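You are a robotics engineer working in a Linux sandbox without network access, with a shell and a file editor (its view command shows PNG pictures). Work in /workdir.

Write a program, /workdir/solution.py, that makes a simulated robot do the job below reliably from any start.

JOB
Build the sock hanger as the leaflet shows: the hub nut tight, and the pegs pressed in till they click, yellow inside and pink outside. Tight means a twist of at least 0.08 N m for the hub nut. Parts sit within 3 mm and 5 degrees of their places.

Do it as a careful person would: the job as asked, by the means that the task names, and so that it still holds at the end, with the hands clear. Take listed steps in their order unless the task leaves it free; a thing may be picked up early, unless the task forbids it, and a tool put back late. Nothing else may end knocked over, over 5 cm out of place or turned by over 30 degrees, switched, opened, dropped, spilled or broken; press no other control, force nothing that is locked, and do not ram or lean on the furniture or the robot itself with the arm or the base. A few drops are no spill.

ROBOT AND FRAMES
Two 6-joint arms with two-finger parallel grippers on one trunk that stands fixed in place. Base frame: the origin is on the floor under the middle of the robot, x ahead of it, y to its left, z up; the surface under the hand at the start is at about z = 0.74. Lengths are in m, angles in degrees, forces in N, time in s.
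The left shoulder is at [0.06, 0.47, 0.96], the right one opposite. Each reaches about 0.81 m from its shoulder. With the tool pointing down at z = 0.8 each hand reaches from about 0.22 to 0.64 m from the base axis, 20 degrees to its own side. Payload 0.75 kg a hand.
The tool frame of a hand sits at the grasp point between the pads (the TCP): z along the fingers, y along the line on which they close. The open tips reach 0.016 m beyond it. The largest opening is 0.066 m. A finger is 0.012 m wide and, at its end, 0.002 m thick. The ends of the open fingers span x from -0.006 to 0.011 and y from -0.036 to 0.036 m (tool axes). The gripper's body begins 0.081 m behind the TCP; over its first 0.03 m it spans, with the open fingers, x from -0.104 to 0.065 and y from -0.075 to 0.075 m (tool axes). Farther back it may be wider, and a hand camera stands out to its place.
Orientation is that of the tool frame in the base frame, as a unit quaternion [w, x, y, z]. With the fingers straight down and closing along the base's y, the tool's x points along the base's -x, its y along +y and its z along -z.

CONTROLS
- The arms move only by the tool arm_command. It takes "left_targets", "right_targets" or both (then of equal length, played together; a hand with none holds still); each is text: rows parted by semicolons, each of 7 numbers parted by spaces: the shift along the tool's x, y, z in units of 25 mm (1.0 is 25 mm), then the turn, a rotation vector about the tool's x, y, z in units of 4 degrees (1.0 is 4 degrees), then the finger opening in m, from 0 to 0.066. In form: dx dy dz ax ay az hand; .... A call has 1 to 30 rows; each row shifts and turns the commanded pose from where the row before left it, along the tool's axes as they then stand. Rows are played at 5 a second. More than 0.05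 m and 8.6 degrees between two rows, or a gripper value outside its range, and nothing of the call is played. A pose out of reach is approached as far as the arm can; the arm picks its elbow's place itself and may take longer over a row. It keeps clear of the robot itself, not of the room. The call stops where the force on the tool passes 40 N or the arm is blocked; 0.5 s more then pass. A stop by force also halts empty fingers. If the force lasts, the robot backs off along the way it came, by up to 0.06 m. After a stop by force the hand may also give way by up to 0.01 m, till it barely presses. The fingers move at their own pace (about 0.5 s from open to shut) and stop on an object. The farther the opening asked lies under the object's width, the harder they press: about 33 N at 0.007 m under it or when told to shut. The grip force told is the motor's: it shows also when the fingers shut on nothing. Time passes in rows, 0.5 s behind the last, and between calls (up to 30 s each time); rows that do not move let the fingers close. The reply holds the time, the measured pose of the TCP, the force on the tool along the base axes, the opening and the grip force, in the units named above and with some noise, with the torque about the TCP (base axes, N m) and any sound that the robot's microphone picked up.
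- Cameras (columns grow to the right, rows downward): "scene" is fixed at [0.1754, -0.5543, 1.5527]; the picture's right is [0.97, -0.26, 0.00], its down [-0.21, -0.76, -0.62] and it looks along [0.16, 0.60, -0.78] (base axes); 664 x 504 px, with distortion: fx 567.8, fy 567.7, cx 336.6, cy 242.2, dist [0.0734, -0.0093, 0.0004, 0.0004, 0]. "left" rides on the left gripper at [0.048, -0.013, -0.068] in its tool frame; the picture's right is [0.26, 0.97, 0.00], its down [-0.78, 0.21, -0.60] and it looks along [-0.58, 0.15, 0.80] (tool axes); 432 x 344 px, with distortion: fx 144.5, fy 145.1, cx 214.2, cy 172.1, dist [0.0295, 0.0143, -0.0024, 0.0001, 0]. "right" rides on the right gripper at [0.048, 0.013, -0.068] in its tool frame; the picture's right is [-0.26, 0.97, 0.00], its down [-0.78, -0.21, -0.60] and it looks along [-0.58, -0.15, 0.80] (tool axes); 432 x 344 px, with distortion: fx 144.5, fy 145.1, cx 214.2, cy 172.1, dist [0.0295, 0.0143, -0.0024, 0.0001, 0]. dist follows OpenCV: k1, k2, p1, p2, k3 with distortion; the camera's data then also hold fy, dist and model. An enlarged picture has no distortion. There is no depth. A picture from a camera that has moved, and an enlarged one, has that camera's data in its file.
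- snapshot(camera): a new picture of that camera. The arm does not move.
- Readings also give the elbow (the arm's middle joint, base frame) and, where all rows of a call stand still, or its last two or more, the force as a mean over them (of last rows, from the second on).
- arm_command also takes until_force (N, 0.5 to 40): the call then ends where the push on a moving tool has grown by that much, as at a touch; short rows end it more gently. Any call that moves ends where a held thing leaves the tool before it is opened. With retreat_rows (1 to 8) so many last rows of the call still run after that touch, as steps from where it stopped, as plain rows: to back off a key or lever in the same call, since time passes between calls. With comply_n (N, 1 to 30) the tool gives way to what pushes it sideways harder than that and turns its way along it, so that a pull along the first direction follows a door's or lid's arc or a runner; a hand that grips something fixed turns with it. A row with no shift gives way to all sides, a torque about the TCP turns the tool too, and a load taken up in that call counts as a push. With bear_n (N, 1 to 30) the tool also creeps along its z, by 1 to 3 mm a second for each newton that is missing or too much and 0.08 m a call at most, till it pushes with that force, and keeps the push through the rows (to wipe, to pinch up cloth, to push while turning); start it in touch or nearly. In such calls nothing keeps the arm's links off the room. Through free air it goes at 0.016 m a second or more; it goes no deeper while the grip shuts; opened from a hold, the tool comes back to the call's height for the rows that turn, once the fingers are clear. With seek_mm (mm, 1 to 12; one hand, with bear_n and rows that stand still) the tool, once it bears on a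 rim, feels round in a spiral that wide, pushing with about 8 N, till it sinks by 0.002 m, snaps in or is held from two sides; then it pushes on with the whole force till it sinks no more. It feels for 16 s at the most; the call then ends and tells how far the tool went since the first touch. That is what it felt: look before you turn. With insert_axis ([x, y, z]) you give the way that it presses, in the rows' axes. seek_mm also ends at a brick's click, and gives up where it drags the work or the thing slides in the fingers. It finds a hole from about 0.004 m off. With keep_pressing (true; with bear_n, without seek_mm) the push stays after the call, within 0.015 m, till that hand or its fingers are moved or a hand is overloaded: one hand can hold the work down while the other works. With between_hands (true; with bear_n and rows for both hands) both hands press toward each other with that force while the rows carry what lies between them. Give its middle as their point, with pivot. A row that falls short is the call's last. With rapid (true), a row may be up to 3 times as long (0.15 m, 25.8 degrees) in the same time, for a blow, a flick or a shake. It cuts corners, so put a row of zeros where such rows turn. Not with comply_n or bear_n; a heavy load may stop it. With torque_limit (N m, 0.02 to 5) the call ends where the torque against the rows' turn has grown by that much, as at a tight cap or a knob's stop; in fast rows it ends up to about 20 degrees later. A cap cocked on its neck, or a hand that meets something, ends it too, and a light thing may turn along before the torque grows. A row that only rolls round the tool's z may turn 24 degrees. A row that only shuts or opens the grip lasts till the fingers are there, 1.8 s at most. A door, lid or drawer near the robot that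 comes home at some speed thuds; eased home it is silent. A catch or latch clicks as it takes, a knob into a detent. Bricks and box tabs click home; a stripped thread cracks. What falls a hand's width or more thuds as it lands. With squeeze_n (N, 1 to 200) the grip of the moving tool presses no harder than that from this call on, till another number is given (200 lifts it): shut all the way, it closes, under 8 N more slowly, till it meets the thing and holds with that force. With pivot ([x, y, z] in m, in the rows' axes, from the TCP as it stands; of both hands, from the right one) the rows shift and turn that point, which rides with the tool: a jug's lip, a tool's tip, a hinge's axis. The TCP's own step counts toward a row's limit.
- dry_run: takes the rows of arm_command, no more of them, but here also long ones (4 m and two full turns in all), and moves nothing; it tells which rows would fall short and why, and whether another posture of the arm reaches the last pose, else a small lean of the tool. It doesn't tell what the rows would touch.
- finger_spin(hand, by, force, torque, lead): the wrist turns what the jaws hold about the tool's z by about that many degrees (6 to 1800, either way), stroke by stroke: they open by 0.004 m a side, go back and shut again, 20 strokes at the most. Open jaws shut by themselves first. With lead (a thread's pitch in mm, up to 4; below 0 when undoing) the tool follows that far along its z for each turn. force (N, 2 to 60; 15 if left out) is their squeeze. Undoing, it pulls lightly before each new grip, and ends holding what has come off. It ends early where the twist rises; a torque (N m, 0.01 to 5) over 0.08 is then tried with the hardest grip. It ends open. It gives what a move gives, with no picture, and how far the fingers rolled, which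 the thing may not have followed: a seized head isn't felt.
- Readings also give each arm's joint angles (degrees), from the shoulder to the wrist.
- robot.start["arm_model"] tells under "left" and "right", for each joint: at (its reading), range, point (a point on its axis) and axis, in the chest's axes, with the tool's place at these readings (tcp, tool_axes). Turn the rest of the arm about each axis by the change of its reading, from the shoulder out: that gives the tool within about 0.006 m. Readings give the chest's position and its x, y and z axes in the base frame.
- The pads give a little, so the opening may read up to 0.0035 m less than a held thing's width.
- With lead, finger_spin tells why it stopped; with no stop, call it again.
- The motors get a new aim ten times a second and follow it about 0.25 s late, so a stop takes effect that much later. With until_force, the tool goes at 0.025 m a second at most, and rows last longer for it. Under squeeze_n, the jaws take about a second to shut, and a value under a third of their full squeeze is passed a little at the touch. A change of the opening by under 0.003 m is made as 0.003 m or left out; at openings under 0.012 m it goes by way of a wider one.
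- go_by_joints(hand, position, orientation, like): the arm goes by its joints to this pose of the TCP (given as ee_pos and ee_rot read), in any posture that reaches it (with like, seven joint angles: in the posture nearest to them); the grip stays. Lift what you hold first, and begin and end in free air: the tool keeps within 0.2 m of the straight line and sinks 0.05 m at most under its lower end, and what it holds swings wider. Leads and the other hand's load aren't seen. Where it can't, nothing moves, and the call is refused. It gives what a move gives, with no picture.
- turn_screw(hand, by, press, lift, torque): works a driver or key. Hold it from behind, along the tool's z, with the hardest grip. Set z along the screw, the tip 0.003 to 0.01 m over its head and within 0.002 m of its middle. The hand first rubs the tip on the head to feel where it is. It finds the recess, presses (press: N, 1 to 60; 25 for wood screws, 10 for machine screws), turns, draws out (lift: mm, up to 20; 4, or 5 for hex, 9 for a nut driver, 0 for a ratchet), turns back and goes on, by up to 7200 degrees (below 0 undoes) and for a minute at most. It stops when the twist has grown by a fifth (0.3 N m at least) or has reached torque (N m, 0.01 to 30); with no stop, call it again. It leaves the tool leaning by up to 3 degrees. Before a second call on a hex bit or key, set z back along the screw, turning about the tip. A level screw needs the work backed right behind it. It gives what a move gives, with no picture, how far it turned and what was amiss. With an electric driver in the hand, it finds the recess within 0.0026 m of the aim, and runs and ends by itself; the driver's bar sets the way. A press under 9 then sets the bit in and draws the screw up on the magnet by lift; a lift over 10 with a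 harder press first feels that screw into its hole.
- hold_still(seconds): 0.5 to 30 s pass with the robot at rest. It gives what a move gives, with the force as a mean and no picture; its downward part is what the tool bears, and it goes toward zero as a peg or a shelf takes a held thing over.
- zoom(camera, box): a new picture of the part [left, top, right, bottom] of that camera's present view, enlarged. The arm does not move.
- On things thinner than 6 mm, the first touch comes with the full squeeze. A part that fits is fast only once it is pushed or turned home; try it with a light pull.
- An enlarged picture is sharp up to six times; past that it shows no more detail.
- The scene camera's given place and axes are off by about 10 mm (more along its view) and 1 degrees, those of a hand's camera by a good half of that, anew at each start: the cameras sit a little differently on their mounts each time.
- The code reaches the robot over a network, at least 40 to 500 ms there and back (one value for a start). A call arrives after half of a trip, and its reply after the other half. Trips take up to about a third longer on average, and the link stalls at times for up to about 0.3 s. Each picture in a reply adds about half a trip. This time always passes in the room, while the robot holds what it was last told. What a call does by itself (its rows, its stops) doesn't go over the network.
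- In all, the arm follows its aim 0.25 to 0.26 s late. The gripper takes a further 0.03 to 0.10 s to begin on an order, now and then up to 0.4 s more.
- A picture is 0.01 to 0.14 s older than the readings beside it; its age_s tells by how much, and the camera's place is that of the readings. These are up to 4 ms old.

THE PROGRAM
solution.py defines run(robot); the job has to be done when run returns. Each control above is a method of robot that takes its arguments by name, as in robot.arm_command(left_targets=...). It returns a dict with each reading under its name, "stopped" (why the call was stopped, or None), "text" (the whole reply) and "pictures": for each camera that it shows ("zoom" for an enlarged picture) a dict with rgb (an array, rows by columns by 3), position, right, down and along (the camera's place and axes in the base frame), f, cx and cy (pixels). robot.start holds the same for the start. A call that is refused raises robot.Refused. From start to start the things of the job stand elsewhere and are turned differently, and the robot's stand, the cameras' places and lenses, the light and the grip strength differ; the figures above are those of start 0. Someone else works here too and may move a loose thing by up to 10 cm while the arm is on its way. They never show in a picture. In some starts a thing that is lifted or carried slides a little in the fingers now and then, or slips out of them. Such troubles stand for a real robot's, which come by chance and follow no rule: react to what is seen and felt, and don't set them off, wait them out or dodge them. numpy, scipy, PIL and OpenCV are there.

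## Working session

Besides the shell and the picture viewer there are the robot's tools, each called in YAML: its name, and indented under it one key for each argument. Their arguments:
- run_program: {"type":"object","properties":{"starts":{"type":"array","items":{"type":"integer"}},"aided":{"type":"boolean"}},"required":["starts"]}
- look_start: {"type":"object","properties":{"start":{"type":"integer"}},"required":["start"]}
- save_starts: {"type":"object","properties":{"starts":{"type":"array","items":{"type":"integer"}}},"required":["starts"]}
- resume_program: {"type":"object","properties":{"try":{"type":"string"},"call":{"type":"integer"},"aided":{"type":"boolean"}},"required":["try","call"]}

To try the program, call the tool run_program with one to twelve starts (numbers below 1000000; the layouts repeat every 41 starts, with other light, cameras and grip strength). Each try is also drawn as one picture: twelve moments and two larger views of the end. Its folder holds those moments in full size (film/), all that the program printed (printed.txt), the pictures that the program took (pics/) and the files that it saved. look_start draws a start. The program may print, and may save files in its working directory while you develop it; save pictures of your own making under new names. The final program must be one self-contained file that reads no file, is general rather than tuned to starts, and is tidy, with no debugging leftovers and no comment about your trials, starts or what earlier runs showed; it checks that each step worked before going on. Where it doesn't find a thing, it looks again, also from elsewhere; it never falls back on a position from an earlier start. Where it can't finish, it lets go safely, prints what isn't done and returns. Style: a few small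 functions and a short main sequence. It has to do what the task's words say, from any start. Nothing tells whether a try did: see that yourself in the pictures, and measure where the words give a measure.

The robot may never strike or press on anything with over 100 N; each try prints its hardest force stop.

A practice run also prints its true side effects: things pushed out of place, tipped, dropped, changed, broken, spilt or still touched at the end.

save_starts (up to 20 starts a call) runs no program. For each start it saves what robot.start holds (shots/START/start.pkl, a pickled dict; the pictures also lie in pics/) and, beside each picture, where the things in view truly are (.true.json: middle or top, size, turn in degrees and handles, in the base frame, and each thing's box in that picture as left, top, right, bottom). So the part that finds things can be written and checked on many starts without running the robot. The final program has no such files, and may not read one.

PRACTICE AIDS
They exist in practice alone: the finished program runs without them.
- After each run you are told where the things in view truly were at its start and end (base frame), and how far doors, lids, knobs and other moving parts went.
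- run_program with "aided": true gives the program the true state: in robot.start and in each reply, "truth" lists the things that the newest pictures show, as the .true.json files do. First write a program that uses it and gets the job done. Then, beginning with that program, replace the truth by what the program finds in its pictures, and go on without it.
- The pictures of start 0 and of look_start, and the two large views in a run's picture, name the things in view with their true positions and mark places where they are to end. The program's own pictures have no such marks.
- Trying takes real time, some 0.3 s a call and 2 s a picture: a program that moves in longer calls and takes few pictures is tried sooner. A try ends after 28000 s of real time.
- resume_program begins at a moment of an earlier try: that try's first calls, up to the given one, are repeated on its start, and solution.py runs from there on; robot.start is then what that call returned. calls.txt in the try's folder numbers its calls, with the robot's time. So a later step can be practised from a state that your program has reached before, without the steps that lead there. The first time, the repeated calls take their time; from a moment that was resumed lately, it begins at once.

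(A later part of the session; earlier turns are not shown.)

```bash
cd /workdir; cat src/z_debug.py; cat dev/w.py; cat dev/ed.py; ls runs | tail -30; ls runs/035_start0 | head -30; cat runs/035_start38/printed.txt | tail -30
```

```text
# ================================================================ development only
import pickle, time
np.set_printoptions(precision=1, suppress=True, linewidth=220)
FILM = []
def draw(picture, items, tag=''):
    im = picture.rgb.copy(); view = inv(picture.eye); items = [(m, view @ T, c) for m, T, c in items]
    for k, (m, T, c) in enumerate(items):
        X = carried(T, m.points[m.visible(T, [(a, b) for j, (a, b, _) in enumerate(items) if j != k])])
        for u in picture.pixels(X[X[:, 2] > 10]): cv2.circle(im, tuple(int(round(a * 16)) for a in u.clip(-2e3, 2e3)), 10, c, -1, cv2.LINE_AA, 4)
    im = cv2.resize(im, (432, 344)); cv2.putText(im, '%d %s' % (len(FILM), tag), (3, 14), 0, .5, (0, 0, 255), 1); FILM.append(cv2.imencode('.jpg', im, [1, 92])[1])
def savefilm():
    for k in range(0, len(FILM), 20):
        o = [cv2.imdecode(a, 1) for a in FILM[k:k + 20]]; o += [o[0] * 0] * (-len(o) % 4); cv2.imwrite('f%02d.jpg' % (k // 20), np.vstack([np.hstack(o[i:i + 4]) for i in range(0, len(o), 4)])[:, :, ::-1])
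_pinit = Picture.__init__
def _p(self, data, eye, wood): _pinit(self, data, eye, wood); self.rgb = data['rgb']; self.data = data
Picture.__init__ = _p
_fit = fit
def fit(picture, parts, guesses, blockers=(), *a, **kw):
    T, q = _fit(picture, parts, guesses, blockers, *a, **kw)
    draw(picture, [(p.shape, T @ p.in_model(), (255, 0, 0)) for p in parts] + [(m, P, (0, 0, 255)) for m, P in blockers], 'q%.2f t%.0f' % (q, Hand.reply['clock']))
    return T, q
PICS = []
_look = Hand.look
def _lk(self, points=None):
    p = _look(self, points); d = p.data
    PICS.append(dict(d, rgb=cv2.imencode('.jpg', d['rgb'], [1, 95])[1], eye=p.eye, at=self.at(), gap=self.width(), side=self.side, wood=self.wood, frame=len(FILM), truth=truth(), clock=Hand.reply['clock']))
    T = frame(Rotation.from_quat(np.roll(self.read('ee_rot'), -1)).as_matrix(), 1000 * self.read('ee_pos'))
    e = carried(inv(T), 1000 * np.array(d['position'])) - [48, -13 * self.sign, -68]
    e = e - self.__dict__.setdefault("e0", e)
    if norm(e) > 2.5: print('   MOVING', len(FILM), e)
    return p
Hand.look = _lk
_play = Hand.play
def _pl(self, rows, **kw):
    ok = _play(self, rows, **kw)
    extra = [l for l in Hand.reply['text'].split('\n') if not l.startswith(('left_', 'right_', 'clock', 'chest', 'left joints', 'right joints', 'truth', 'stops so'))]
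    if extra: print('   >>', Hand.reply['clock'], extra)
    return ok
Hand.play = _pl
def state(h, tag=''):
    print(tag, 't', Hand.reply['clock'], 'at', h.at()[:3, 3], 'yaw %.1f' % yaw_of(h.at()), lean_of(h.at())[:2], 'F', h.read('contact_force'), 'M', h.read('ft_torque') * 100, 'gap %.1f' % h.width())
def truth(name=''):
    return [(t['name'], np.array(t['centre']) * 1000, t['yaw'], t['tilt']) for t in Hand.reply.get('truth') or [] if name in t['name']]
_run = run
class Counted:
    def __init__(s, robot): s.__dict__['r'] = robot
    def __setattr__(s, k, v): setattr(s.r, k, v)
    def __getattr__(s, k):
        v = getattr(s.r, k)
        if k in ('start', 'Refused'): return v
        def g(**kw): NCALL[0] += 1; return v(**kw)
        return g
def run(robot):
    import sys, io
    t = time.process_time(); robot = Counted(robot); out, sys.stdout = sys.stdout, open('log.txt', 'w')
    if 'left' not in robot.start.get('pictures', {}) or 'right' not in robot.start.get('pictures', {}):
        a, b = robot.snapshot(camera='left'), robot.snapshot(camera='right'); robot.start = {**robot.start, **b, 'pictures': {**a['pictures'], **b['pictures']}}
    try: _run(robot)
    finally:
        savefilm(); pickle.dump(PICS, open('pics.pkl', 'wb')); pickle.dump(STATES, open('states.pkl', 'wb'))
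        if truth('hanger'): pickle.dump(Hand.reply['truth'], open('truth.pkl', 'wb'))
        print('cpu %.0f' % (time.process_time() - t), 'frames', len(FILM), 'pictures', len(PICS)); sys.stdout.close(); sys.stdout = out
        print(''.join([l for l in open('log.txt') if not l.startswith((' ', '==', 'tilts'))][-12:]))
import cv2,numpy as np,sys
o=[]
for a in sys.argv[1:]:
    if ':' in a: run,a=a.split(':')
    for k in range(int(a.split('-')[0]),int(a.split('-')[-1])+1):
        im=cv2.imread(f'runs/{run}/f{k//20:02d}.jpg');k%=20;o.append(im[344*(k//4):344*(k//4+1),432*(k%4):432*(k%4+1)])
n=min(4,len(o));o+=[o[0]*0]*(-len(o)%n)
cv2.imwrite('dev/a.png',np.vstack([np.hstack(o[i:i+n]) for i in range(0,len(o),n)]))
def sub(f, a, b, n=1):
    f='/workdir/src/'+f; s=open(f).read(); assert a in s, (f,a); open(f,'w').write(s.replace(a,b,n))
def swap(f, start, end, new):
    """replace from 'start' up to (not including) 'end'"""
    f='/workdir/src/'+f; s=open(f).read(); a=s.index(start); b=s.index(end,a+1) if end else len(s); open(f,'w').write(s[:a]+new+s[b:])
023_start16
024_start16
025_start16
026_start16
027_start16
028_start16
029_start1
029_start16
030_start16
031_start16
032_start16
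033_start16
034_start0
034_start1
034_start13
034_start26
034_start30
034_start34
035_start0
035_start10
035_start13
035_start19
035_start24
035_start26
035_start27
035_start30
035_start33
035_start34
035_start38
035_start6
calls.txt
f00.jpg
f01.jpg
f02.jpg
f03.jpg
f04.jpg
f05.jpg
film
film.png
log.txt
pics
pics.pkl
printed.txt
solution.py
states.pkl
truth.pkl
a part slipped out of the fingers; trying again
a part slipped out of the fingers; trying again
the hub is not to be seen; trying again
the arms do not stay in line; trying again
the arms do not stay in line; trying again
the arms do not stay in line; trying again
the arms do not stay in line; trying again
the arms do not stay in line; trying again
the arms do not stay in line; trying again
cpu 2237 frames 1512 pictures 1153
```

View /workdir/start0/pics/000_scene.png

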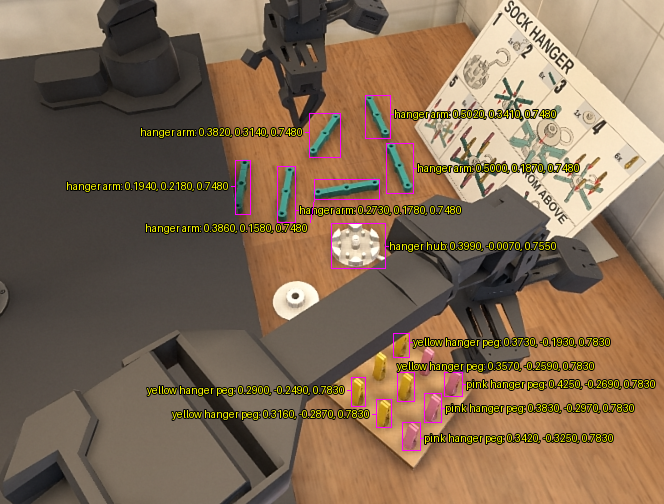

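```bash
cd /workdir; cat runs/035_start19/log.txt | cut -c1-220 | head -330
```

```text
 inspect hub f5 t48 [540. -70.] True q0.84 left [547.8 -90.1 740.2] 124 
   tilt right f7 [1.1 2.3] [0. 0.]
 inspect peg board f10 t94 [ 360. -355.] True q0.86 right [ 356.8 -299.6  740.4] -25 
 inspect nut f12 t132 [ 565. -265.] True q0.81 right [ 568.6 -259.2  741.3] -2 
tilts [array([-1.8, -1. , -0. ]), array([-2.3, -1.6,  0. ])]
== seat_arm call 88 t132
 inspect hub f16 t158 [547.8 -90.1] True q0.85 right [556.4 -95.2 740.4] 122 
  hover f18 t171 right hub q0.84 lean 24 stretch 549 off [ 0.9 -0.1 -0.5]
  take f18 t178 right hub [554.7 -91.9 739.5] q0.84 gap 10.1 lean 24 [-0.2 -0.2  0.8]
  put f18 t193 [335.  -50.  740.2] 140
 inspect hub f21 t206 [335. -50.] True q0.83 left [330.  -42.2 741.1] 141 
  hover f23 t232 left hub q0.89 lean 8 stretch 557 off [ 0.2 -0.2 -0.6]
  take f23 t239 left hub [331.5 -41.9 741.5] q0.89 gap 10.1 lean 8 [-0.1  0.3  1. ]
  put f23 t255 [385.  280.  741.1] 160
 inspect hub f26 t261 [385. 280.] True q0.84 left [388.8 279.1 740.7] 160 
 inspect arm f28 t278 [486. 237.] True q0.92 left [509.1 244.4 740.2] 19 
  hover f30 t292 left arm q0.88 lean 0 stretch 501 off [ 0.7 -0.9 -1.5]
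  take f30 t299 left arm [457.3 227.8 740.6] q0.88 gap 10.8 lean 0 [ 0.9 -1.3  1.6]
  compare f33 t305 [-1.2 -4.3 67.7] q0.82 0.91 F1 [1.  3.4 1.3]
  compare f35 t310 [ 3.6  2.3 22.4] q0.88 0.95 F2 [1.  3.3 1.1]
  compare f37 t315 [-0.4  0.1  5.7] q0.87 0.94 F2 [0.9 3.1 0.9]
  compare f39 t318 [-0.4 -0.1  0. ] q0.87 0.93 F5 [0.9 3.1 1. ]
 inspect hub f42 t333 [388.7 281.7] True q0.87 left [388.9 280.  740.8] 160 [-0.]
  leave f42 t333 q0.87 part 0.89 [-0. -0. -0.  0.  0. -0.]
== seat_arm call 227 t333
 inspect arm f44 t350 [433.3 369.7] True q0.87 left [430.8 366.6 740.5] 161 
  hover f46 t367 left arm q0.87 lean 0 stretch 412 off [ 1.7 -0.  -0.1]
  take f46 t375 left arm [483.6 347.6 740.8] q0.87 gap 10.8 lean 0 [ 2.  -2.6 -0.1]
  compare f50 t383 [ 2.1 -4.2 64.6] q0.76 0.74 F2 [1.1 1.1 1. ]
  compare f52 t388 [ 1.3  0.1 23.3] q0.89 0.82 F1 [1.2 1.2 0.6]
  compare f54 t392 [0.1 0.2 5.2] q0.85 0.83 F2 [1.2 1.  0.5]
  compare f56 t396 [-0.3 -0.2  0.2] q0.86 0.87 F6 [1.1 1.2 0.6]
 inspect hub f59 t412 [386.5 279.6] True q0.86 left [389.7 279.4 741.1] 160 [ 0.1 -0. ]
  leave f59 t412 q0.86 part 0.87 [-0.  0. -0.  0. -0. -0.]
== seat_arm call 283 t412
 inspect arm f61 t429 [376.3 156.9] True q0.95 left [344.4 156.3 741.2] 15 
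  hover f63 t443 left arm q0.87 lean 0 stretch 432 off [-0.2 -0.3 -0.2]
  take f63 t451 left arm [291.2 140.7 740.9] q0.87 gap 10.8 lean 0 [-0.5  0.5  0.7]
  compare f67 t459 [ 7.2  1.4 67.2] q0.77 0.86 F3 [-0.4  1.8  0.9]
  compare f69 t464 [-3.   2.8 22.4] q0.90 0.94 F1 [-0.4  2.   1.1]
  compare f71 t469 [ 0.2 -0.6  7.1] q0.86 0.89 F2 [-0.4  2.3  1.2]
  compare f73 t472 [-0.  -0.3  0.6] q0.88 0.91 F8 [-0.4  2.3  1.3]
 inspect hub f76 t489 [391.7 277.2] True q0.85 left [391.3 277.9 741.7] 161 [-0.8 -1.  -1.5]
  leave f76 t489 q0.85 part 0.94 [ 0.   0.   0.  -0.   0.  -1.5]
== seat_arm call 339 t489
 inspect arm f78 t506 [466.5 132.8] True q0.90 left [488.5 133.  742.2] -3 
  hover f80 t519 left arm q0.89 lean 0 stretch 543 off [-0.4  0.3  0.5]
  take f80 t528 left arm [432.8 136.5 741. ] q0.89 gap 10.8 lean 0 [ 0.3 -1.2  1.7]
  compare f83 t534 [ 8.  -2.5 72.9] q0.85 0.91 F2 [0.3 2.3 0.4]
  compare f85 t540 [ 0.4  2.9 23.2] q0.87 0.91 F1 [0.3 2.2 0.2]
  compare f87 t545 [ 0.1 -0.5  5.5] q0.89 0.88 F2 [0.4 2.4 0.3]
  compare f89 t548 [-0.1 -0.7  1.3] q0.86 0.88 F7 [0.3 2.8 0.5]
 inspect hub f92 t563 [392.9 278.6] True q0.84 left [391.  276.8 741.4] 161 [-0.2 -0.5 -1.4  0.2]
  leave f92 t563 q0.84 part 0.79 [ 0.  -0.   0.   0.   0.   0.2]
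== seat_arm call 394 t563
 inspect arm f94 t581 [333.1  27.5] True q0.94 left [348.2  26.3 741.8] 172 
  hover f96 t597 left arm q0.89 lean 0 stretch 546 off [ 0.1 -1.3  1.2]
  take f96 t605 left arm [403.3  19.8 740.5] q0.89 gap 10.8 lean 0 [-0.5 -0.7 -0. ]
  compare f100 t612 [-1.4  7.5 68. ] q0.74 0.86 F2 [-0.3  1.8  1.1]
  compare f102 t618 [-3.4 -1.1 23.5] q0.82 0.89 F2 [-0.3  1.9  1. ]
  compare f105 t622 [ 0.4 -0.3  5.5] q0.80 0.88 F2 [-0.3  2.5  1.3]
  compare f107 t626 [ 0.1 -0.1  0.5] q0.80 0.87 F7 [-0.3  2.5  1.4]
 inspect hub f110 t645 [390.8 273. ] True q0.86 left [390.2 276.1 741. ] 161 [-0.3 -0.9 -1.3  0.3 -0.1]
  leave f110 t645 q0.86 part 0.92 [-0.   0.   0.  -0.   0.  -0.1]
== seat_arm call 450 t645
 inspect arm f112 t662 [607.8 355.5] True q0.95 left [601.9 358.5 740.5] -97 
  hover f114 t676 left arm q0.94 lean 0 stretch 560 off [ 0.3  0.2 -0.2]
  take f114 t684 left arm [608.5 414.5 740.5] q0.94 gap 10.8 lean 0 [0.3 0.5 0.5]
  compare f118 t696 [-3.7 -8.  69.3] q0.67 0.79 F2 [0.4 1.8 0.7]
  compare f120 t702 [-0.2 -1.5 21.8] q0.88 0.87 F1 [0.4 1.4 0.3]
  compare f123 t707 [-0.1  0.2  6.6] q0.80 0.86 F2 [0.4 1.6 0.4]
  compare f125 t710 [-0.8 -0.   0.7] q0.82 0.88 F8 [0.2 1.9 0.5]
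 inspect hub f128 t730 [387.6 273.3] True q0.85 left [390.5 274.7 740.7] 162 [-0.8 -1.7 -2.8 -0.4 -2.1 -1.2]
  leave f128 t730 q0.85 part 0.73 [-0.   0.  -0.  -0.   0.  -1.2]
== start_nut call 507 t730
  hover f130 t747 right nut q0.81 lean 8 stretch 533 off [0.3 0.1 0.2]
  take f130 t755 right nut [ 567.4 -256.9  739.6] q0.81 gap 29.4 lean 8 [ 0.7  0.4 -0.2]
  put f130 t772 [325.   35.  741.3] 40
 inspect nut f132 t783 [325.  35.] True q0.76 left [323.6  43.  741.5] 41 
  hover f134 t795 left nut q0.93 lean 0 stretch 510 off [-0.3  0.2  0.8]
  take f134 t804 left nut [325.   43.4 740.2] q0.93 gap 29.4 lean 0 [ 0.2 -0.3 -0.4]
  compare f137 t811 [-7.8 -5.4 72. ] q0.81 0.86 F1 [ 0.2 -0.3  0. ]
  compare f139 t816 [ 2.9 -2.3 26. ] q0.81 0.91 F2 [ 0.1 -0.1  0.3]
  compare f141 t821 [ 0.   0.1 10.8] q0.91 0.91 F7 [ 0.1 -0.2  0.1]
 inspect hub f144 t842 [390.2 275.3] True q0.85 left [392.3 273.5 741.2] 160 [ 2.8  1.9 -1.8  2.  -1.   1.4]
  leave f144 t842 q0.85 part 0.87 [ 0.   0.  10.5 -0.   0.   0. ]
== tighten_nut call 577 t842
  hover f146 t860 left hub q0.84 lean 0 stretch 392 off [-0.7 -0.7 -0.1]
 inspect hub f149 t886 [392.8 273. ] True q0.84 left [394.5 270.6 741. ] 159 [ 7.1  5.7 -2.3  3.7 -1.7  3. ]
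  stroke True -150 9.1 9.0 0.07 -1
  hover f151 t903 left hub q0.81 lean 0 stretch 395 off [0.1 0.3 0.9]
 inspect hub f154 t930 [395. 270.] True q0.83 left [397.9 266.9 741. ] 157 [12.4 11.2 -3.   6.2 -2.   5.6]
  stroke True -150 7.8 7.5 0.07 -1
  hover f156 t947 left hub q0.82 lean 0 stretch 400 off [0.3 1.1 1.2]
 inspect hub f159 t973 [398.5 266.8] True q0.84 left [401.5 263.9 741.4] 155 [14.1 13.9 -3.8  8.  -1.7  9. ]
  stroke True -151 6.4 5.5 0.04 -1
  hover f161 t990 left hub q0.81 lean 0 stretch 405 off [ 0.5 -0.2  1. ]
 inspect hub f164 t1015 [402.6 264.3] True q0.84 left [405.5 260.1 741.2] 153 [14.2 14.4 -4.1 11.1 -1.5 12.1]
  stroke True -150 5.4 3.5 0.05 -2
  hover f166 t1032 left hub q0.83 lean 0 stretch 410 off [0.3 0.2 0.9]
 inspect hub f169 t1057 [406.3 260.2] True q0.85 left [409.6 256.9 741.2] 152 [14.  14.1 -6.  12.6 -2.6 13. ]
  stroke True -150 3.6 2.4 0.07 -1
  hover f171 t1074 left hub q0.81 lean 0 stretch 416 off [-0.4 -0.   0.2]
 inspect hub f174 t1100 [410.2 256.8] True q0.84 left [412.7 253.1 741.5] 151 [14.3 14.4 -7.6 13.4 -3.5 13.4]
  stroke True -150 2.2 0.9 0.07 -1
  hover f176 t1117 left hub q0.82 lean 0 stretch 420 off [1.  0.3 1.5]
   >> 1124.7 ['stopped in row 15 (left hand): the torque grew by the amount asked; the commanded pose is now the measured one']
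 inspect hub f179 t1140 [413.2 254.1] True q0.84 left [417.6 249.6 740.5] 144 [ 5.6  5.9 -2.5  5.9  2.7  6.2]
  stroke False -74 0.7 0.1 -0.12 -7
  choose_site f179 t1140 right [360. -25. 748.]
== set_peg call 722 t1140
  hover f181 t1155 left hub q0.79 lean 8 stretch 400 off [ 0.2 -0.2  0.1]
  take f181 t1164 left hub [416.7 249.5 756.4] q0.79 gap 29.9 lean 8 [-0.1 -0.4  0.3]
  put f181 t1179 [360.  -15.  756.1] 27
 inspect hub f184 t1194 [360. -15.] True q0.86 right [361.8 -22.9 740.4] 120 [ 5.1  6.7 -5.6  4.2  0.4  5.7]
  hover f186 t1211 right peg board q0.85 lean 0 stretch 325 off [-1.8 -1.1  0.2]
  take f186 t1221 right peg board [ 301.  -301.4  757.7] q0.85 gap 10.8 lean 0 [-1.1  0.2  0.6]
  compare f189 t1231 [-10.1  -9.6  61.2] q0.82 0.83 F2 [ 0.  -0.1  0.3]
  compare f191 t1236 [ 4.5 -0.  22.5] q0.93 0.82 F3 [-0.1  0.2  0.4]
  compare f193 t1241 [-0.4  0.2  8.3] q0.93 0.83 F5 [-0.1  0.3  0.3]
  compare f195 t1246 [-0.4  0.   5.1] q0.91 0.83 F11 [-0.2  0.3  0.3]
   >> 1250.7 ['heard: snap']
  peg yellow True 17.9
 inspect hub f198 t1270 [358.2 -26.8] True q0.85 right [362.1 -24.5 740.1] 123 [  2.5   3.6 -10.1   0.9  -1.4   1.7]
  leave f198 t1270 q0.85 part 0.91 [-0.  -0.   0.   0.1 -0.1 -0.3]
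== set_peg call 805 t1270
  hover f200 t1288 right peg board q0.90 lean 0 stretch 343 off [-1.1 -0.7  0.7]
  take f200 t1297 right peg board [ 349.7 -318.3  757. ] q0.90 gap 10.8 lean 0 [-1.2 -0.7 -0.3]
  compare f203 t1306 [-0.7  4.1 64.7] q0.87 0.83 F1 [-1.4  0.5  0.8]
  compare f205 t1311 [-2.5 -1.  22.2] q0.88 0.80 F1 [-1.2  0.   0.6]
  compare f207 t1316 [-0.7 -0.2  7.7] q0.90 0.78 F5 [-1.3 -0.1  0.4]
  compare f209 t1320 [-0.7 -0.2  5.5] q0.93 0.78 F10 [-1.2 -0.2  0.4]
   >> 1325.2 ['heard: snap']
  peg yellow True 16.1
 inspect hub f212 t1347 [366.4 -22.6] True q0.86 right [361.3 -26.4 740.8] 121 [ 7.   7.6 -8.5  2.6 -0.2  4. ]
  leave f212 t1347 q0.86 part 0.88 [ 0.  -0.  -0.   0.1 -0.1 -0.1]
== set_peg call 859 t1347
  hover f214 t1364 right peg board q0.80 lean 0 stretch 350 off [ 0.1 -0.1 -0.3]
  take f214 t1373 right peg board [ 320.7 -257.3  756.8] q0.80 gap 10.8 lean 0 [0.4 0.6 0.6]
  compare f218 t1385 [-9.1 -0.6 65.7] q0.79 0.82 F2 [0.8 0.6 0.4]
  compare f220 t1391 [ 1.1 -4.9 22.5] q0.92 0.85 F2 [0.7 0.8 0.4]
  compare f222 t1396 [-0.8 -0.   7.7] q0.90 0.86 F5 [0.6 1.  0.5]
  compare f224 t1400 [ 0.  -0.1  4.6] q0.89 0.86 F9 [0.7 0.8 0.4]
   >> 1406.2 ['heard: snap']
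  peg yellow True 22.3
 inspect hub f227 t1429 [362.4 -30.7] True q0.85 right [360.2 -27.3 740.4] 121 [ 7.3  6.7 -7.8  2.5 -2.9  1.4]
  leave f227 t1429 q0.85 part 0.82 [-0.   0.  -0.  -0.1 -0.2 -0.4]
== set_peg call 914 t1429
  hover f229 t1446 right peg board q0.89 lean 0 stretch 377 off [-0.2  0.3  0.4]
  take f229 t1455 right peg board [ 367.5 -275.1  756.5] q0.89 gap 10.8 lean 0 [-0.4  0.2 -0.2]
  compare f233 t1463 [ 4.9 -3.1 65. ] q0.70 0.83 F0 [0.1 0.4 0.1]
  compare f235 t1468 [-0.2  5.  25.3] q0.88 0.83 F2 [-0.   0.4  0.4]
  compare f237 t1473 [-0.3 -0.1  7.6] q0.92 0.80 F4 [-0.1  0.6  0.2]
  compare f239 t1477 [-0.4  0.1  4.8] q0.89 0.82 F9 [0.  0.4 0.2]
   >> 1481.3 ['heard: snap']
  peg yellow True 16.3
 inspect hub f242 t1501 [360.2 -22.1] True q0.84 right [360.4 -27.9 739.4] 120 [ 8.8  9.1 -5.5  5.5 -1.2  3.2]
  leave f242 t1501 q0.84 part 0.87 [-0.   0.  -0.  -0.1 -0.1  0. ]
== set_peg call 965 t1501
  hover f244 t1519 right peg board q0.63 lean 20 stretch 373 off [-0.7 -1.2 -0.2]
  take f244 t1528 right peg board [ 341.4 -218.1  752.4] q0.63 gap 10.8 lean 20 [-1.3 -1.1 -0.2]
  compare f248 t1537 [ 8.8 -3.1 73.1] q0.54 0.80 F2 [1.2 3.2 0.2]
  compare f251 t1542 [ 0.1  6.2 22.6] q0.78 0.85 F0 [0.7 3.9 1.2]
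  compare f253 t1548 [-0.4  0.2  7.8] q0.85 0.81 F3 [0.5 3.8 1. ]
  compare f256 t1552 [-0.2  0.2  3.4] q0.77 0.82 F9 [1.3 2.9 0.4]
   >> 1557.3 ['heard: snap']
  peg yellow True 17.3
 inspect hub f259 t1577 [357.3 -24.5] True q0.86 right [359.3 -29.  739.9] 118 [12.8 12.1 -3.5  9.3  0.   4.8]
  leave f259 t1577 q0.86 part 0.90 [-0.   0.  -0.  -0.1 -0.   0.3]
== set_peg call 1015 t1577
  hover f261 t1595 right peg board q0.93 lean 20 stretch 375 off [-0.3 -0.1  0.1]
  take f261 t1604 right peg board [ 419.4 -297.9  755.1] q0.93 gap 10.8 lean 20 [-0.4 -0.2  0.1]
  compare f265 t1614 [ -0.4 -15.   65.7] q0.65 0.77 F1 [ 0.4  0.2 -0.3]
  compare f267 t1620 [ 3.3  3.7 24.1] q0.84 0.77 F2 [-0.4  0.9  0.4]
  compare f270 t1625 [-0.9 -0.1  8.2] q0.79 0.78 F5 [-0.5  1.   0.2]
  compare f272 t1630 [-0.9  0.3  5.5] q0.81 0.79 F11 [-0.6  1.1  0.1]
   >> 1635.1 ['heard: snap']
  peg yellow True 19.7
 inspect hub f275 t1656 [354.  -27.8] True q0.87 right [358.5 -31.  740.3] 120 [11.7 10.  -7.2  7.3 -3.9  2.7]
  leave f275 t1656 q0.87 part 0.82 [-0.  -0.  -0.   0.2 -0.1  0.3]
== set_peg call 1066 t1656
  hover f277 t1674 right peg board q0.80 lean 0 stretch 335 off [-0.4 -0.1  0. ]
  take f277 t1683 right peg board [ 293.8 -336.4  757.8] q0.80 gap 10.8 lean 0 [-0.5 -0.3  0.2]
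  compare f281 t1691 [ 4.   2.7 61.1] q0.77 0.87 F2 [ 0.4 -0.9 -0. ]
  compare f283 t1696 [-3.9 -1.7 23.1] q0.89 0.80 F1 [ 0.1 -0.1  0.4]
  compare f285 t1701 [-0.5  0.1  6.7] q0.87 0.81 F5 [ 0.2 -0.6  0.2]
   >> 1706.0 ['heard: snap']
  peg pink True 11.6
 inspect hub f288 t1728 [366. -29.] True q0.83 right [357.6 -33.9 739.8] 119 [13.7 12.1 -7.7  6.8 -4.4  3.5]
  leave f288 t1728 q0.83 part 0.51 [-0.   0.   0.  -0.  -0.1 -0.3]
== set_peg call 1115 t1728
  hover f290 t1745 right peg board q0.86 lean 0 stretch 328 off [-0.4  0.1 -0.3]
  take f290 t1755 right peg board [ 340.  -354.9  757.6] q0.86 gap 10.8 lean 0 [0.3 1.  1. ]
  compare f293 t1766 [ -8.5 -13.6  57.3] q0.85 0.89 F2 [0.8 0.5 0.2]
  compare f295 t1771 [ 2.2  2.1 18.9] q0.95 0.85 F1 [ 0.9  0.3 -0. ]
  compare f297 t1776 [ 0.8 -1.5  9.4] q0.94 0.81 F2 [ 0.9  0.4 -0.1]
  compare f299 t1780 [-0.4  0.2  4.7] q0.93 0.76 F9 [0.4 0.8 1.3]
   >> 1784.3 ['heard: snap']
  peg pink True 14.5
 inspect hub f302 t1804 [351.8 -40.7] True q0.85 right [358.3 -32.6 740.2] 120 [12.5 10.7 -9.2  5.5 -4.   1.8]
  leave f302 t1804 q0.85 part 0.86 [-0.  -0.  -0.  -0.   0.  -0.3]
== set_peg call 1165 t1804
  hover f304 t1822 right peg board q0.88 lean 14 stretch 332 off [-0.7 -0.3 -0. ]
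  take f304 t1831 right peg board [ 386.6 -377.9  756. ] q0.88 gap 10.8 lean 14 [-0.8 -0.8  0.4]
  compare f308 t1844 [-8.5 -0.3 58.5] q0.54 0.89 F1 [0.8 0.3 0.3]
  compare f311 t1850 [ 1.9 -2.8 22.8] q0.81 0.85 F2 [0.5 0.8 0.4]
  compare f313 t1854 [-0.8  0.2  7.7] q0.85 0.79 F5 [0.2 0.9 0.3]
  compare f316 t1858 [-0.9  0.1  5.4] q0.77 0.78 F10 [0.1 1.  0.2]
   >> 1863.4 ['heard: snap']
  peg pink True 19.1
 inspect hub f319 t1889 [358.3 -39.7] True q0.84 right [355.7 -34.2 740. ] 119 [13.8 10.7 -7.9  7.4 -4.9  0.7]
  leave f319 t1889 q0.84 part 0.69 [-0.  -0.   0.   0.1 -0.2  0.1]
== set_peg call 1220 t1889
  hover f321 t1906 right peg board q0.85 lean 14 stretch 354 off [-1.6 -1.1  1.1]
  take f321 t1915 right peg board [ 405.3 -336.3  755.8] q0.85 gap 10.8 lean 14 [-1.3 -0.7 -1.3]
  compare f325 t1923 [ 8.9 -3.5 70.7] q0.52 0.82 F2 [-0.1 -0.5 -0. ]
  compare f327 t1929 [-2.5  2.9 20.1] q0.89 0.90 F2 [-0.4 -0.3  0.4]
  compare f330 t1934 [ 0.7 -1.   9. ] q0.79 0.88 F6 [-0.4 -0.4 -0.1]
  compare f332 t1938 [-0.5 -0.1  5.4] q0.83 0.91 F9 [-1.1 -0.2  1.5]
   >> 1940.8 ['heard: snap']
  peg pink True 12.7
 inspect hub f335 t1962 [357.8 -26.5] True q0.87 right [356.2 -34.9 739.6] 119 [13.2 11.7 -7.9  7.5 -4.3  1.7]
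  leave f335 t1962 q0.87 part 0.67 [-0.  0. -0. -0. -0.  0.]
== set_peg call 1268 t1962
  hover f337 t1983 right hub q0.75 lean 10 stretch 551 off [-0.3  0.2  0.4]
  take f337 t1989 right hub [353.8 -33.6 757.8] q0.75 gap 29.9 lean 10 [ 0.7 -0.1  0.4]
  put f337 t2008 [360.   15.  755.2] -113
 inspect hub f340 t2019 [360.  15.] True q0.89 right [361.7  15.8 740. ] -19 [13.5 12.2 -9.8  7.2 -6.3  0.5]
  hover f342 t2037 right peg board q0.77 lean 0 stretch 450 off [-0.3 -0.1  0.6]
  take f342 t2046 right peg board [ 442.3 -248.5  757.4] q0.77 gap 10.8 lean 0 [-0.3  0.1  0.2]
  compare f346 t2054 [ 5.8  0.4 68.1] q0.61 0.92 F1 [ 0.5 -1.   0.4]
  compare f348 t2059 [-3.9  0.5 23.6] q0.85 0.85 F2 [-0.1  0.3  1.1]
  compare f350 t2064 [-0.3  0.3  7.5] q0.87 0.82 F5 [-0.  -0.2  0.9]
  compare f352 t2068 [-0.4  0.3  4.3] q0.92 0.78 F10 [-0.  -0.1  0.8]
   >> 2071.7 ['heard: snap']
  peg pink True 15.4
 inspect hub f355 t2095 [365.8  23.1] True q0.90 right [362.   15.4 740.4] -20 [14.1 13.3 -8.3  8.2 -4.6  0.2]
  leave f355 t2095 q0.90 part 0.89 [ 0.  -0.   0.  -0.   0.1  0. ]
== set_peg call 1347 t2095
no pink peg is left in the board; trying again
== set_peg call 1347 t2095
 inspect hub f358 t2106 [362.   15.4] True q0.87 right [362.2  15.3 740.7] -20 [14.  13.2 -8.4  8.1 -4.7  0. ]
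 inspect peg board f360 t2114 [ 367.  -288.3] True q0.88 right [ 373.  -294.6  739.4] -26 
  hover f362 t2130 right peg board q0.69 lean 0 stretch 425 off [-0.1 -0.3  0.9]
  take f362 t2138 right peg board [ 398.3 -229.   758.1] q0.69 gap 10.8 lean 0 [-0.1 -0.1 -0.6]
  compare f366 t2148 [-1.1  4.7 66. ] q0.81 0.83 F2 [ 0.5 -0.9  0.2]
  compare f368 t2153 [-3.5 -2.6 23. ] q0.86 0.82 F2 [ 0.4 -1.   0.4]
  compare f370 t2158 [-0.5  0.   7. ] q0.90 0.79 F4 [ 0.5 -1.5  0. ]
   >> 2164.5 ['heard: snap']
  peg pink True 12.8
 inspect hub f373 t2190 [369.8  15.1] True q0.87 right [361.6  11.1 739.5] -19 [10.4 10.6 -9.4  4.3 -3.9  1. ]
  leave f373 t2190 q0.87 part 0.49 [ 0.   0.   0.   0.  -0.   0.1]
== align_arms call 1408 t2190
 inspect hub f376 t2208 [361.6  11.1] True q0.89 left [358.4  18.  741. ] -18 [11.  11.1 -9.   4.6 -3.4  1.3]
 inspect hub f379 t2227 [358.4  18. ] True q0.86 right [361.6  10.9 740. ] -19 [10.4 10.5 -9.4  4.4 -3.8  1. ]
  hover f381 t2242 right hub q0.76 lean 0 stretch 500 off [0.2 1.3 0.5] [ 54.  -10.6  68. ] [10.2 10.4 -9.4  4.2 -4.4  0.9]
 inspect hub f384 t2267 [363.  11.] True q0.88 left [357.8  18.  740.9] -19 [12.   4.7 -8.2  5.5 -2.6  2.2]
 inspect hub f387 t2286 [357.8  18. ] True q0.86 right [360.9  11.8 740. ] -20 [11.8  4.5 -8.5  5.5 -3.   1.9]
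  hover f389 t2302 right hub q0.92 lean 0 stretch 524 off [ 0.7 -0.5  0.6] [ 54.  -10.6  68. ] [11.5  4.4 -8.9  5.  -3.   2.1]
 inspect hub f392 t2326 [359.8   7.9] True q0.89 left [357.5  18.4 740.7] -20 [ 3.5  6.4 -6.8  7.1 -1.2  3.7]
  hover f394 t2343 left hub q0.89 lean 0 stretch 471 off [-0.6  0.1  0.2] [54.3 -8.8 68. ] [ 3.1  5.9 -7.3  6.6 -2.4  3.7]
 inspect hub f397 t2364 [356.7  16.6] True q0.89 left [358.3  18.9 740.7] -21 [ 5.6  8.2 -4.9 -0.2  0.6  5.3]
 inspect hub f400 t2383 [358.3  18.9] True q0.86 right [360.9  12.5 740.7] -22 [ 5.3  7.7 -5.3 -0.5  0.1  4.8]
  hover f402 t2399 right hub q0.75 lean 0 stretch 499 off [0.9 0.4 0.6] [54.2 -9.8 68. ] [ 5.1  7.8 -5.3 -0.4  3.8  4.8]
 inspect hub f405 t2425 [362.8  12.4] True q0.89 left [357.6  19.3 740.6] -22 [ 6.4  0.9 -4.   0.6  1.3  6.2]
 inspect hub f408 t2444 [357.6  19.3] True q0.85 right [360.6  13.1 740.4] -23 [ 6.4  0.9 -4.4  0.4  0.9  5.7]
  hover f410 t2460 right hub q0.89 lean 0 stretch 531 off [-0.1  0.   0.3] [54.4 -8.2 68. ] [ 6.4  0.9 -4.2  0.5  0.9  6. ]
 inspect hub f413 t2485 [359.    8.8] True q0.89 left [358.2  19.2 740.4] -22 [-0.1  2.  -3.3  1.6  2.1  7. ]
 inspect hub f416 t2504 [358.2  19.2] True q0.86 right [360.8  13.1 740.4] -24 [-0.2  1.6 -3.6  1.4  1.7  6.5]
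  hover f418 t2520 right hub q0.91 lean 0 stretch 546 off [0.1 1.2 1.8] [108.9 -15.3  68. ] [-0.4  1.7 -3.6  1.4  1.7  6.4]
 inspect hub f421 t2544 [364.   19.8] True q0.90 left [357.9  19.6 740.3] -23 [-0.   1.9 -3.2  1.6  2.2  2. ]
  hover f423 t2560 left hub q0.86 lean 0 stretch 504 off [-0.9 -0.4  1.3] [54.8  5.  68. ] [-1.5  1.9 -4.2  0.5  1.1 -0.2]
 inspect hub f426 t2583 [356.4  19.7] True q0.90 left [357.8  19.4 740.6] -23 [ 0.1  2.1 -2.1  1.7  2.2  2. ]
  hover f428 t2601 left hub q0.79 lean 8 stretch 556 off [ 0.5 -0.3  1.3] [55.3 -4.8 69.7] [ 0.1  3.1 -2.1  1.8  2.1  2.2]
 inspect hub f431 t2624 [357.7  21.6] True q0.89 left [357.8  19.3 740.7] -23 [ 0.1  2.1 -2.1  1.8  2.2  2. ]
  hover f433 t2642 left hub q0.81 lean 8 stretch 554 off [ 0.2 -0.1  1.3] [55.3 -4.9 69.7] [ 0.1  3.1 -2.1  1.7  2.1  2.2]
 inspect hub f436 t2663 [357.5  21.6] True q0.89 left [358.1  19.4 740.8] -23 [ 0.1  2.1 -2.1  1.8  2.2  2. ]
  hover f438 t2681 left hub q0.83 lean 8 stretch 554 off [-0.1 -0.7  0.9] [55.3 -4.8 69.7] [ 0.1  3.  -2.1  1.8  2.1  2.2]
 inspect hub f441 t2702 [357.2  22.1] True q0.90 left [357.9  19.  740.8] -23 [ 0.1  2.1 -2.   1.8  2.4  2. ]
  hover f443 t2721 left hub q0.83 lean 8 stretch 557 off [ 1.  -1.   0.4] [55.3 -5.  69.7] [ 0.1  3.2 -2.   2.   2.5  2.3]
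 inspect hub f446 t2744 [357.5  21.3] True q0.89 left [358.  19. 741.] -23 [ 0.1  2.2 -1.9  1.8  2.4  2.1]
  hover f448 t2762 left hub q0.86 lean 8 stretch 556 off [-0.7 -0.2  1. ] [55.3 -5.1 69.7] [ 0.1  3.1 -1.9  2.   2.5  2.3]
 inspect hub f451 t2783 [357.8  21.2] True q0.90 left [357.8  19.1 740.8] -23 [ 0.1  2.2 -2.   1.8  2.2  2.1]
  hover f453 t2802 left hub q0.85 lean 8 stretch 556 off [ 0.7 -0.6  0.1] [55.3 -4.9 69.7] [ 0.1  3.2 -1.9  2.1  2.2  2.3]
 inspect hub f456 t2824 [357.9  21.7] True q0.89 left [358.   19.  740.8] -23 [ 0.1  2.1 -2.   1.8  2.3  2. ]
  hover f458 t2843 left hub q0.88 lean 8 stretch 557 off [ 0.5 -0.7  0.1] [55.3 -4.9 69.7] [ 0.1  3.1 -1.9  1.8  2.3  2.3]
 inspect hub f461 t2865 [357.9  21.4] True q0.90 left [358.   19.2 740.6] -23 [ 0.2  2.3 -2.   1.9  2.4  2.1]
  hover f463 t2884 left hub q0.83 lean 8 stretch 556 off [-0.3 -0.7 -0.5] [55.3 -5.  69.7] [ 0.2  3.2 -1.8  2.3  2.5  2.4]
 inspect hub f466 t2905 [358.   20.9] True q0.89 left [357.9  19.1 740.7] -23 [ 0.1  2.2 -1.9  1.8  2.4  2.1]
  hover f468 t2925 left hub q0.83 lean 8 stretch 555 off [ 0.1 -1.   1.1] [55.3 -5.  69.7] [ 0.1  3.2 -1.8  2.3  2.5  2.4]
 inspect hub f471 t2946 [357.4  20.9] True q0.90 left [357.9  19.3 740.9] -23 [ 0.1  2.1 -2.   1.8  1.7  2. ]
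 inspect hub f474 t2966 [357.9  19.3] True q0.85 right [360.9  12.8 740.2] -24 [ 0.   1.9 -2.4  1.5  1.3  1.7]
  hover f476 t2981 right hub q0.75 lean 0 stretch 502 off [-0.6 -0.9  0.2] [54.9 -4.  68. ] [-0.3  2.  -2.4  1.2  6.3  1.7]
 inspect hub f479 t3007 [361.9  13.4] True q0.89 left [357.5  19.5 740.7] -23 [ 0.2  2.2 -1.9  1.9  1.8  2.1]
 inspect hub f482 t3026 [357.5  19.5] True q0.86 right [360.7  12.6 740.3] -24 [ 0.   2.1 -2.4  1.6  1.3  1.7]
  hover f484 t3042 right hub q0.74 lean 0 stretch 502 off [-1.8 -1.1  1.8] [54.9 -4.1 68. ] [-0.2  2.1 -2.4  1.2  7.8  1.7]
 inspect hub f487 t3069 [361.3  13.2] True q0.89 left [357.8  19.3 740.8] -23 [ 0.2  2.4 -1.9  1.8  1.8  2.1]
 inspect hub f490 t3087 [357.8  19.3] True q0.87 right [360.7  12.5 740.2] -24 [-0.   2.1 -2.4  1.6  1.3  1.8]
  hover f492 t3102 right hub q0.75 lean 0 stretch 501 off [-0.4  0.   0.6] [54.9 -4.3 68. ] [-0.3  2.2 -2.4  1.3  6.1  1.8]
 inspect hub f495 t3128 [361.2  13.2] True q0.88 left [357.5  18.9 741. ] -23 [ 0.1  2.3 -1.9  1.8  1.8  2.2]
 inspect hub f498 t3147 [357.5  18.9] True q0.85 right [360.4  12.6 740.1] -24 [ 0.   2.1 -2.4  1.6  1.3  1.8]
  hover f500 t3162 right hub q0.76 lean 0 stretch 500 off [-0.3 -0.7  0.8] [54.9 -4.2 68. ] [-0.2  2.2 -2.4  1.4  6.   1.7]
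 inspect hub f503 t3188 [361.5  13. ] True q0.90 left [357.7  19.  740.8] -23 [ 0.   2.  -2.   1.8  1.8  2. ]
 inspect hub f506 t3207 [357.7  19. ] True q0.85 right [360.5  12.5 739.9] -24 [-0.1  2.  -2.4  1.6  1.2  1.7]
  hover f508 t3224 right hub q0.87 lean 0 stretch 545 off [0.7 1.5 1.7] [109.9  -5.9  68. ] [-0.1  2.1 -4.7  1.6  1.3  1.7]
 inspect hub f511 t3250 [363.1  19.4] True q0.89 left [357.8  19.2 741. ] -23 [-0.   1.8 -2.1  1.7  1.6  1.5]
  hover f513 t3267 left hub q0.89 lean 0 stretch 504 off [-0.5 -0.7  1.5] [54.9  4.  68. ] [-1.   1.8 -2.8  0.9  0.9  0.1]
 inspect hub f516 t3288 [356.4  20.1] True q0.87 left [358.1  19.3 740.9] -23 [ 0.1  2.2 -1.9  1.8  1.7  1.5]
 inspect hub f519 t3307 [358.1  19.3] True q0.85 right [360.5  12.9 740.4] -24 [-0.1  1.9 -2.4  1.5  1.3  1.2]
  hover f521 t3322 right hub q0.71 lean 0 stretch 501 off [ 0.2 -0.3 -0.6] [54.9 -4.1 68. ] [-0.3  2.  -2.4  1.3  6.8  1.1]
 inspect hub f524 t3348 [361.6  12.8] True q0.89 left [357.8  19.4 740.9] -23 [ 0.   1.7 -2.   1.7  1.6  1.5]
  hover f526 t3365 left hub q0.85 lean 0 stretch 505 off [-0.1 -0.8 -0.6] [54.9  3.9 68. ] [-1.   1.7 -2.7  1.   0.9  0.1]
the arms do not stay in line; trying again
== align_arms call 1987 t3374
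 inspect hub f529 t3387 [356.5  19.7] True q0.90 left [357.7  19.  740.9] -23 [ 0.2  2.3 -1.9  1.9  1.7  1.6]
 inspect hub f532 t3406 [357.7  19. ] True q0.86 right [360.6  12.5 740.3] -24 [-0.1  2.  -2.3  1.6  1.3  1.2]
  hover f534 t3422 right hub q0.77 lean 0 stretch 499 off [ 0.3 -0.7  0.2] [54.9 -4.2 68. ] [-0.3  1.9 -2.3  1.4  7.1  1. ]
 inspect hub f537 t3447 [361.4  12.8] True q0.89 left [357.6  19.4 741.2] -23 [ 0.2  2.2 -1.9  1.9  1.7  1.6]
 inspect hub f540 t3466 [357.6  19.4] True q0.86 right [360.6  12.5 740. ] -24 [-0.1  2.  -2.3  1.5  1.3  1.2]
  hover f542 t3481 right hub q0.73 lean 0 stretch 500 off [-0.3 -0.1  0.5] [54.9 -4.1 68. ] [-0.3  2.  -2.3  1.5  5.5  1.1]
 inspect hub f545 t3509 [361.2  12.9] True q0.90 left [357.9  19.1 741.2] -23 [ 0.1  1.7 -1.8  1.8  1.7  1.5]
  hover f547 t3524 left hub q0.91 lean 0 stretch 471 off [-0.7  0.3  0.5] [54.9 -3.8 68. ] [-0.1  1.7 -2.   1.6  2.1  1.5]
 inspect hub f550 t3546 [356.6  17. ] True q0.88 left [358.1  19.1 740.8] -23 [ 0.3  2.4 -1.6  2.2  1.9  1.7]
 inspect hub f553 t3565 [358.1  19.1] True q0.87 right [360.4  12.2 740.3] -24 [ 0.   2.1 -2.2  1.8  1.4  1.3]
  hover f555 t3580 right hub q0.77 lean 0 stretch 499 off [-0.1  0.1  0.7] [54.9 -4.3 68. ] [-0.3  2.2 -2.2  1.4  6.8  1.2]
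 inspect hub f558 t3605 [361.3  12.4] True q0.89 left [357.6  19.6 741. ] -23 [ 0.3  2.  -1.8  2.   1.8  1.7]
 inspect hub f561 t3624 [357.6  19.6] True q0.85 right [360.6  12.3 740. ] -24 [ 0.   2.  -2.2  1.8  1.4  1.3]
  hover f563 t3640 right hub q0.75 lean 0 stretch 498 off [ 0.4 -0.4  0.4] [54.9 -4.  68. ] [-0.1  2.2 -2.2  1.8  8.5  1.3]
 inspect hub f566 t3665 [361.1  12.5] True q0.89 left [357.9  19.  741.1] -23 [ 0.2  2.  -1.7  2.   1.8  1.7]
  hover f568 t3680 left hub q0.87 lean 0 stretch 470 off [-0.3  0.2  0.9] [54.9 -3.9 68. ] [-0.1  1.5 -2.1  1.7 10.3  1.7]
```

```bash
cd /workdir; grep -n "" runs/035_start0/calls.txt | sed -n 300,380p | cut -c1-260; tail -40 runs/035_start0/log.txt | cut -c1-200
```

```text
300:300 485.5 s arm_command
301:301 486.9 s arm_command
302:302 488.2 s arm_command
303:303 489.5 s arm_command
304:304 491.2 s arm_command
305:305 492.6 s arm_command
306:306 496.8 s arm_command
307:307 498.1 s hold_still
308:308 498.5 s zoom
309:309 501.5 s hold_still
310:310 501.9 s zoom
311:311 504.9 s arm_command
312:312 506.3 s hold_still
313:313 506.7 s zoom
314:314 509.0 s arm_command
315:315 510.3 s hold_still
316:316 510.7 s zoom
317:317 512.8 s arm_command
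318:318 514.1 s hold_still
319:319 514.5 s zoom
320:320 518.9 s arm_command
321:321 520.3 s hold_still
322:322 520.7 s zoom
323:323 522.5 s hold_still
324:324 522.9 s zoom
325:325 523.6 s dry_run
326:326 524.2 s dry_run
327:327 524.6 s dry_run
328:328 524.9 s dry_run
329:329 525.3 s dry_run
330:330 525.7 s dry_run
331:331 526.1 s dry_run
332:332 526.5 s dry_run
333:333 526.8 s dry_run
334:334 527.2 s dry_run
335:335 527.6 s dry_run
336:336 528.0 s dry_run
337:337 528.4 s dry_run
338:338 528.7 s dry_run
339:339 529.1 s dry_run
340:340 529.5 s dry_run
341:341 529.9 s dry_run
342:342 530.2 s dry_run
343:343 530.6 s dry_run
344:344 531.0 s dry_run
345:345 531.4 s dry_run
346:346 531.9 s dry_run
347:347 532.2 s dry_run
348:348 532.6 s dry_run
349:349 533.0 s dry_run
350:350 533.4 s dry_run
351:351 533.7 s dry_run
352:352 534.1 s dry_run
353:353 534.5 s dry_run
354:354 534.8 s dry_run
355:355 535.2 s dry_run
356:356 535.6 s dry_run
357:357 536.0 s dry_run
358:358 536.3 s dry_run
359:359 536.7 s dry_run
360:360 537.0 s dry_run
361:361 537.4 s dry_run
362:362 537.8 s dry_run
363:363 538.2 s dry_run
364:364 538.5 s dry_run
365:365 538.9 s dry_run
366:366 541.6 s arm_command
367:367 543.0 s hold_still
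368:368 543.4 s zoom
369:369 546.4 s hold_still
370:370 546.8 s zoom
371:371 549.8 s arm_command
372:372 551.2 s hold_still
373:373 551.6 s zoom
374:374 553.9 s arm_command
375:375 555.2 s hold_still
376:376 555.6 s zoom
377:377 557.7 s arm_command
378:378 559.1 s hold_still
379:379 559.5 s zoom
380:380 563.7 s arm_command
  hover f64 t452 left arm q0.90 lean 0 stretch 540 off [ 0.1 -0.7 -1.4]
  take f64 t462 left arm [497.6 132.4 740.3] q0.90 gap 10.9 lean 0 [ 0.4 -0.4  1.8]
  compare f67 t469 [ 1.3 -7.8 69.8] q0.81 0.90 F1 [-0.2  3.6  1.3]
  compare f69 t474 [ 1.9 -2.1 20.6] q0.86 0.94 F2 [-0.2  1.8  0.2]
  compare f71 t480 [-0.1  0.   6.2] q0.90 0.90 F2 [-0.2  2.2  0.5]
  compare f73 t484 [-0.4  0.3 -1.5] q0.87 0.90 F5 [-0.2  1.8  0.2]
 inspect hub f76 t502 [362.8  89.9] True q0.87 left [364.6  87.1 740.7] -50 [0.5 1.3 1.1]
  leave f76 t502 q0.87 part 0.93 [-0.  -0.  -0.   0.   0.   1.1]
== seat_arm call 310 t502
 inspect arm f78 t522 [199.3 247. ] True q0.79 left [192.4 223.7 742.7] -109 
the arm is out of reach; trying again
== seat_arm call 365 t522
 inspect hub f81 t546 [364.6  87.1] True q0.88 left [364.1  87.2 740.5] -50 [0.5 1.3 1.1]
 inspect arm f83 t567 [199.9 247.2] True q0.79 left [192.6 223.9 743.4] -109 
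the arm is out of reach; trying again
== seat_arm call 425 t567
 inspect hub f86 t591 [364.1  87.2] True q0.87 left [364.1  87.  740.7] -50 [0.5 1.3 1.2]
 inspect arm f88 t612 [199.  246.6] True q0.83 left [192.1 224.2 743.4] -109 
the arm is out of reach; trying again
== seat_arm call 485 t612
 inspect hub f91 t636 [364.1  87. ] True q0.88 left [364.1  86.9 740.6] -50 [0.5 1.2 1.1]
 inspect arm f93 t657 [199.8 247.3] True q0.81 left [192.3 224.3 743.1] -109 
the arm is out of reach; trying again
== seat_arm call 545 t657
 inspect hub f96 t681 [364.1  86.9] True q0.87 left [364.   86.8 740.9] -50 [0.5 1.2 1.1]
 inspect arm f98 t702 [198.6 246.5] True q0.80 left [192.1 224.2 742.4] -109 
the arm is out of reach; trying again
== seat_arm call 605 t702
 inspect hub f101 t726 [364.   86.8] True q0.87 left [364.1  86.9 740.6] -50 [0.5 1.2 1. ]
 inspect arm f103 t747 [199.4 245.8] True q0.77 left [192.6 223.8 743.5] -109 
the arm is out of reach; trying again
== seat_arm call 665 t747
 inspect hub f106 t770 [364.1  86.9] True q0.86 left [364.1  87.  740.8] -50 [0.6 1.3 1.2]
 inspect arm f108 t791 [199.5 247. ] True q0.77 left [192.  223.8 743.1] -109 
the arm is out of reach; trying again
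== seat_arm call 725 t791
 inspect hub f111 t815 [364.1  87. ] True q0.88 left [364.2  86.9 740.6] -50 [0.5 1.2 1.1]
 inspect arm f113 t836 [199.5 247. ] True q0.81 left [192.2 224.2 742.9] -109 
Not finished: the arm is out of reach.
cpu 57 frames 113 pictures 134
```

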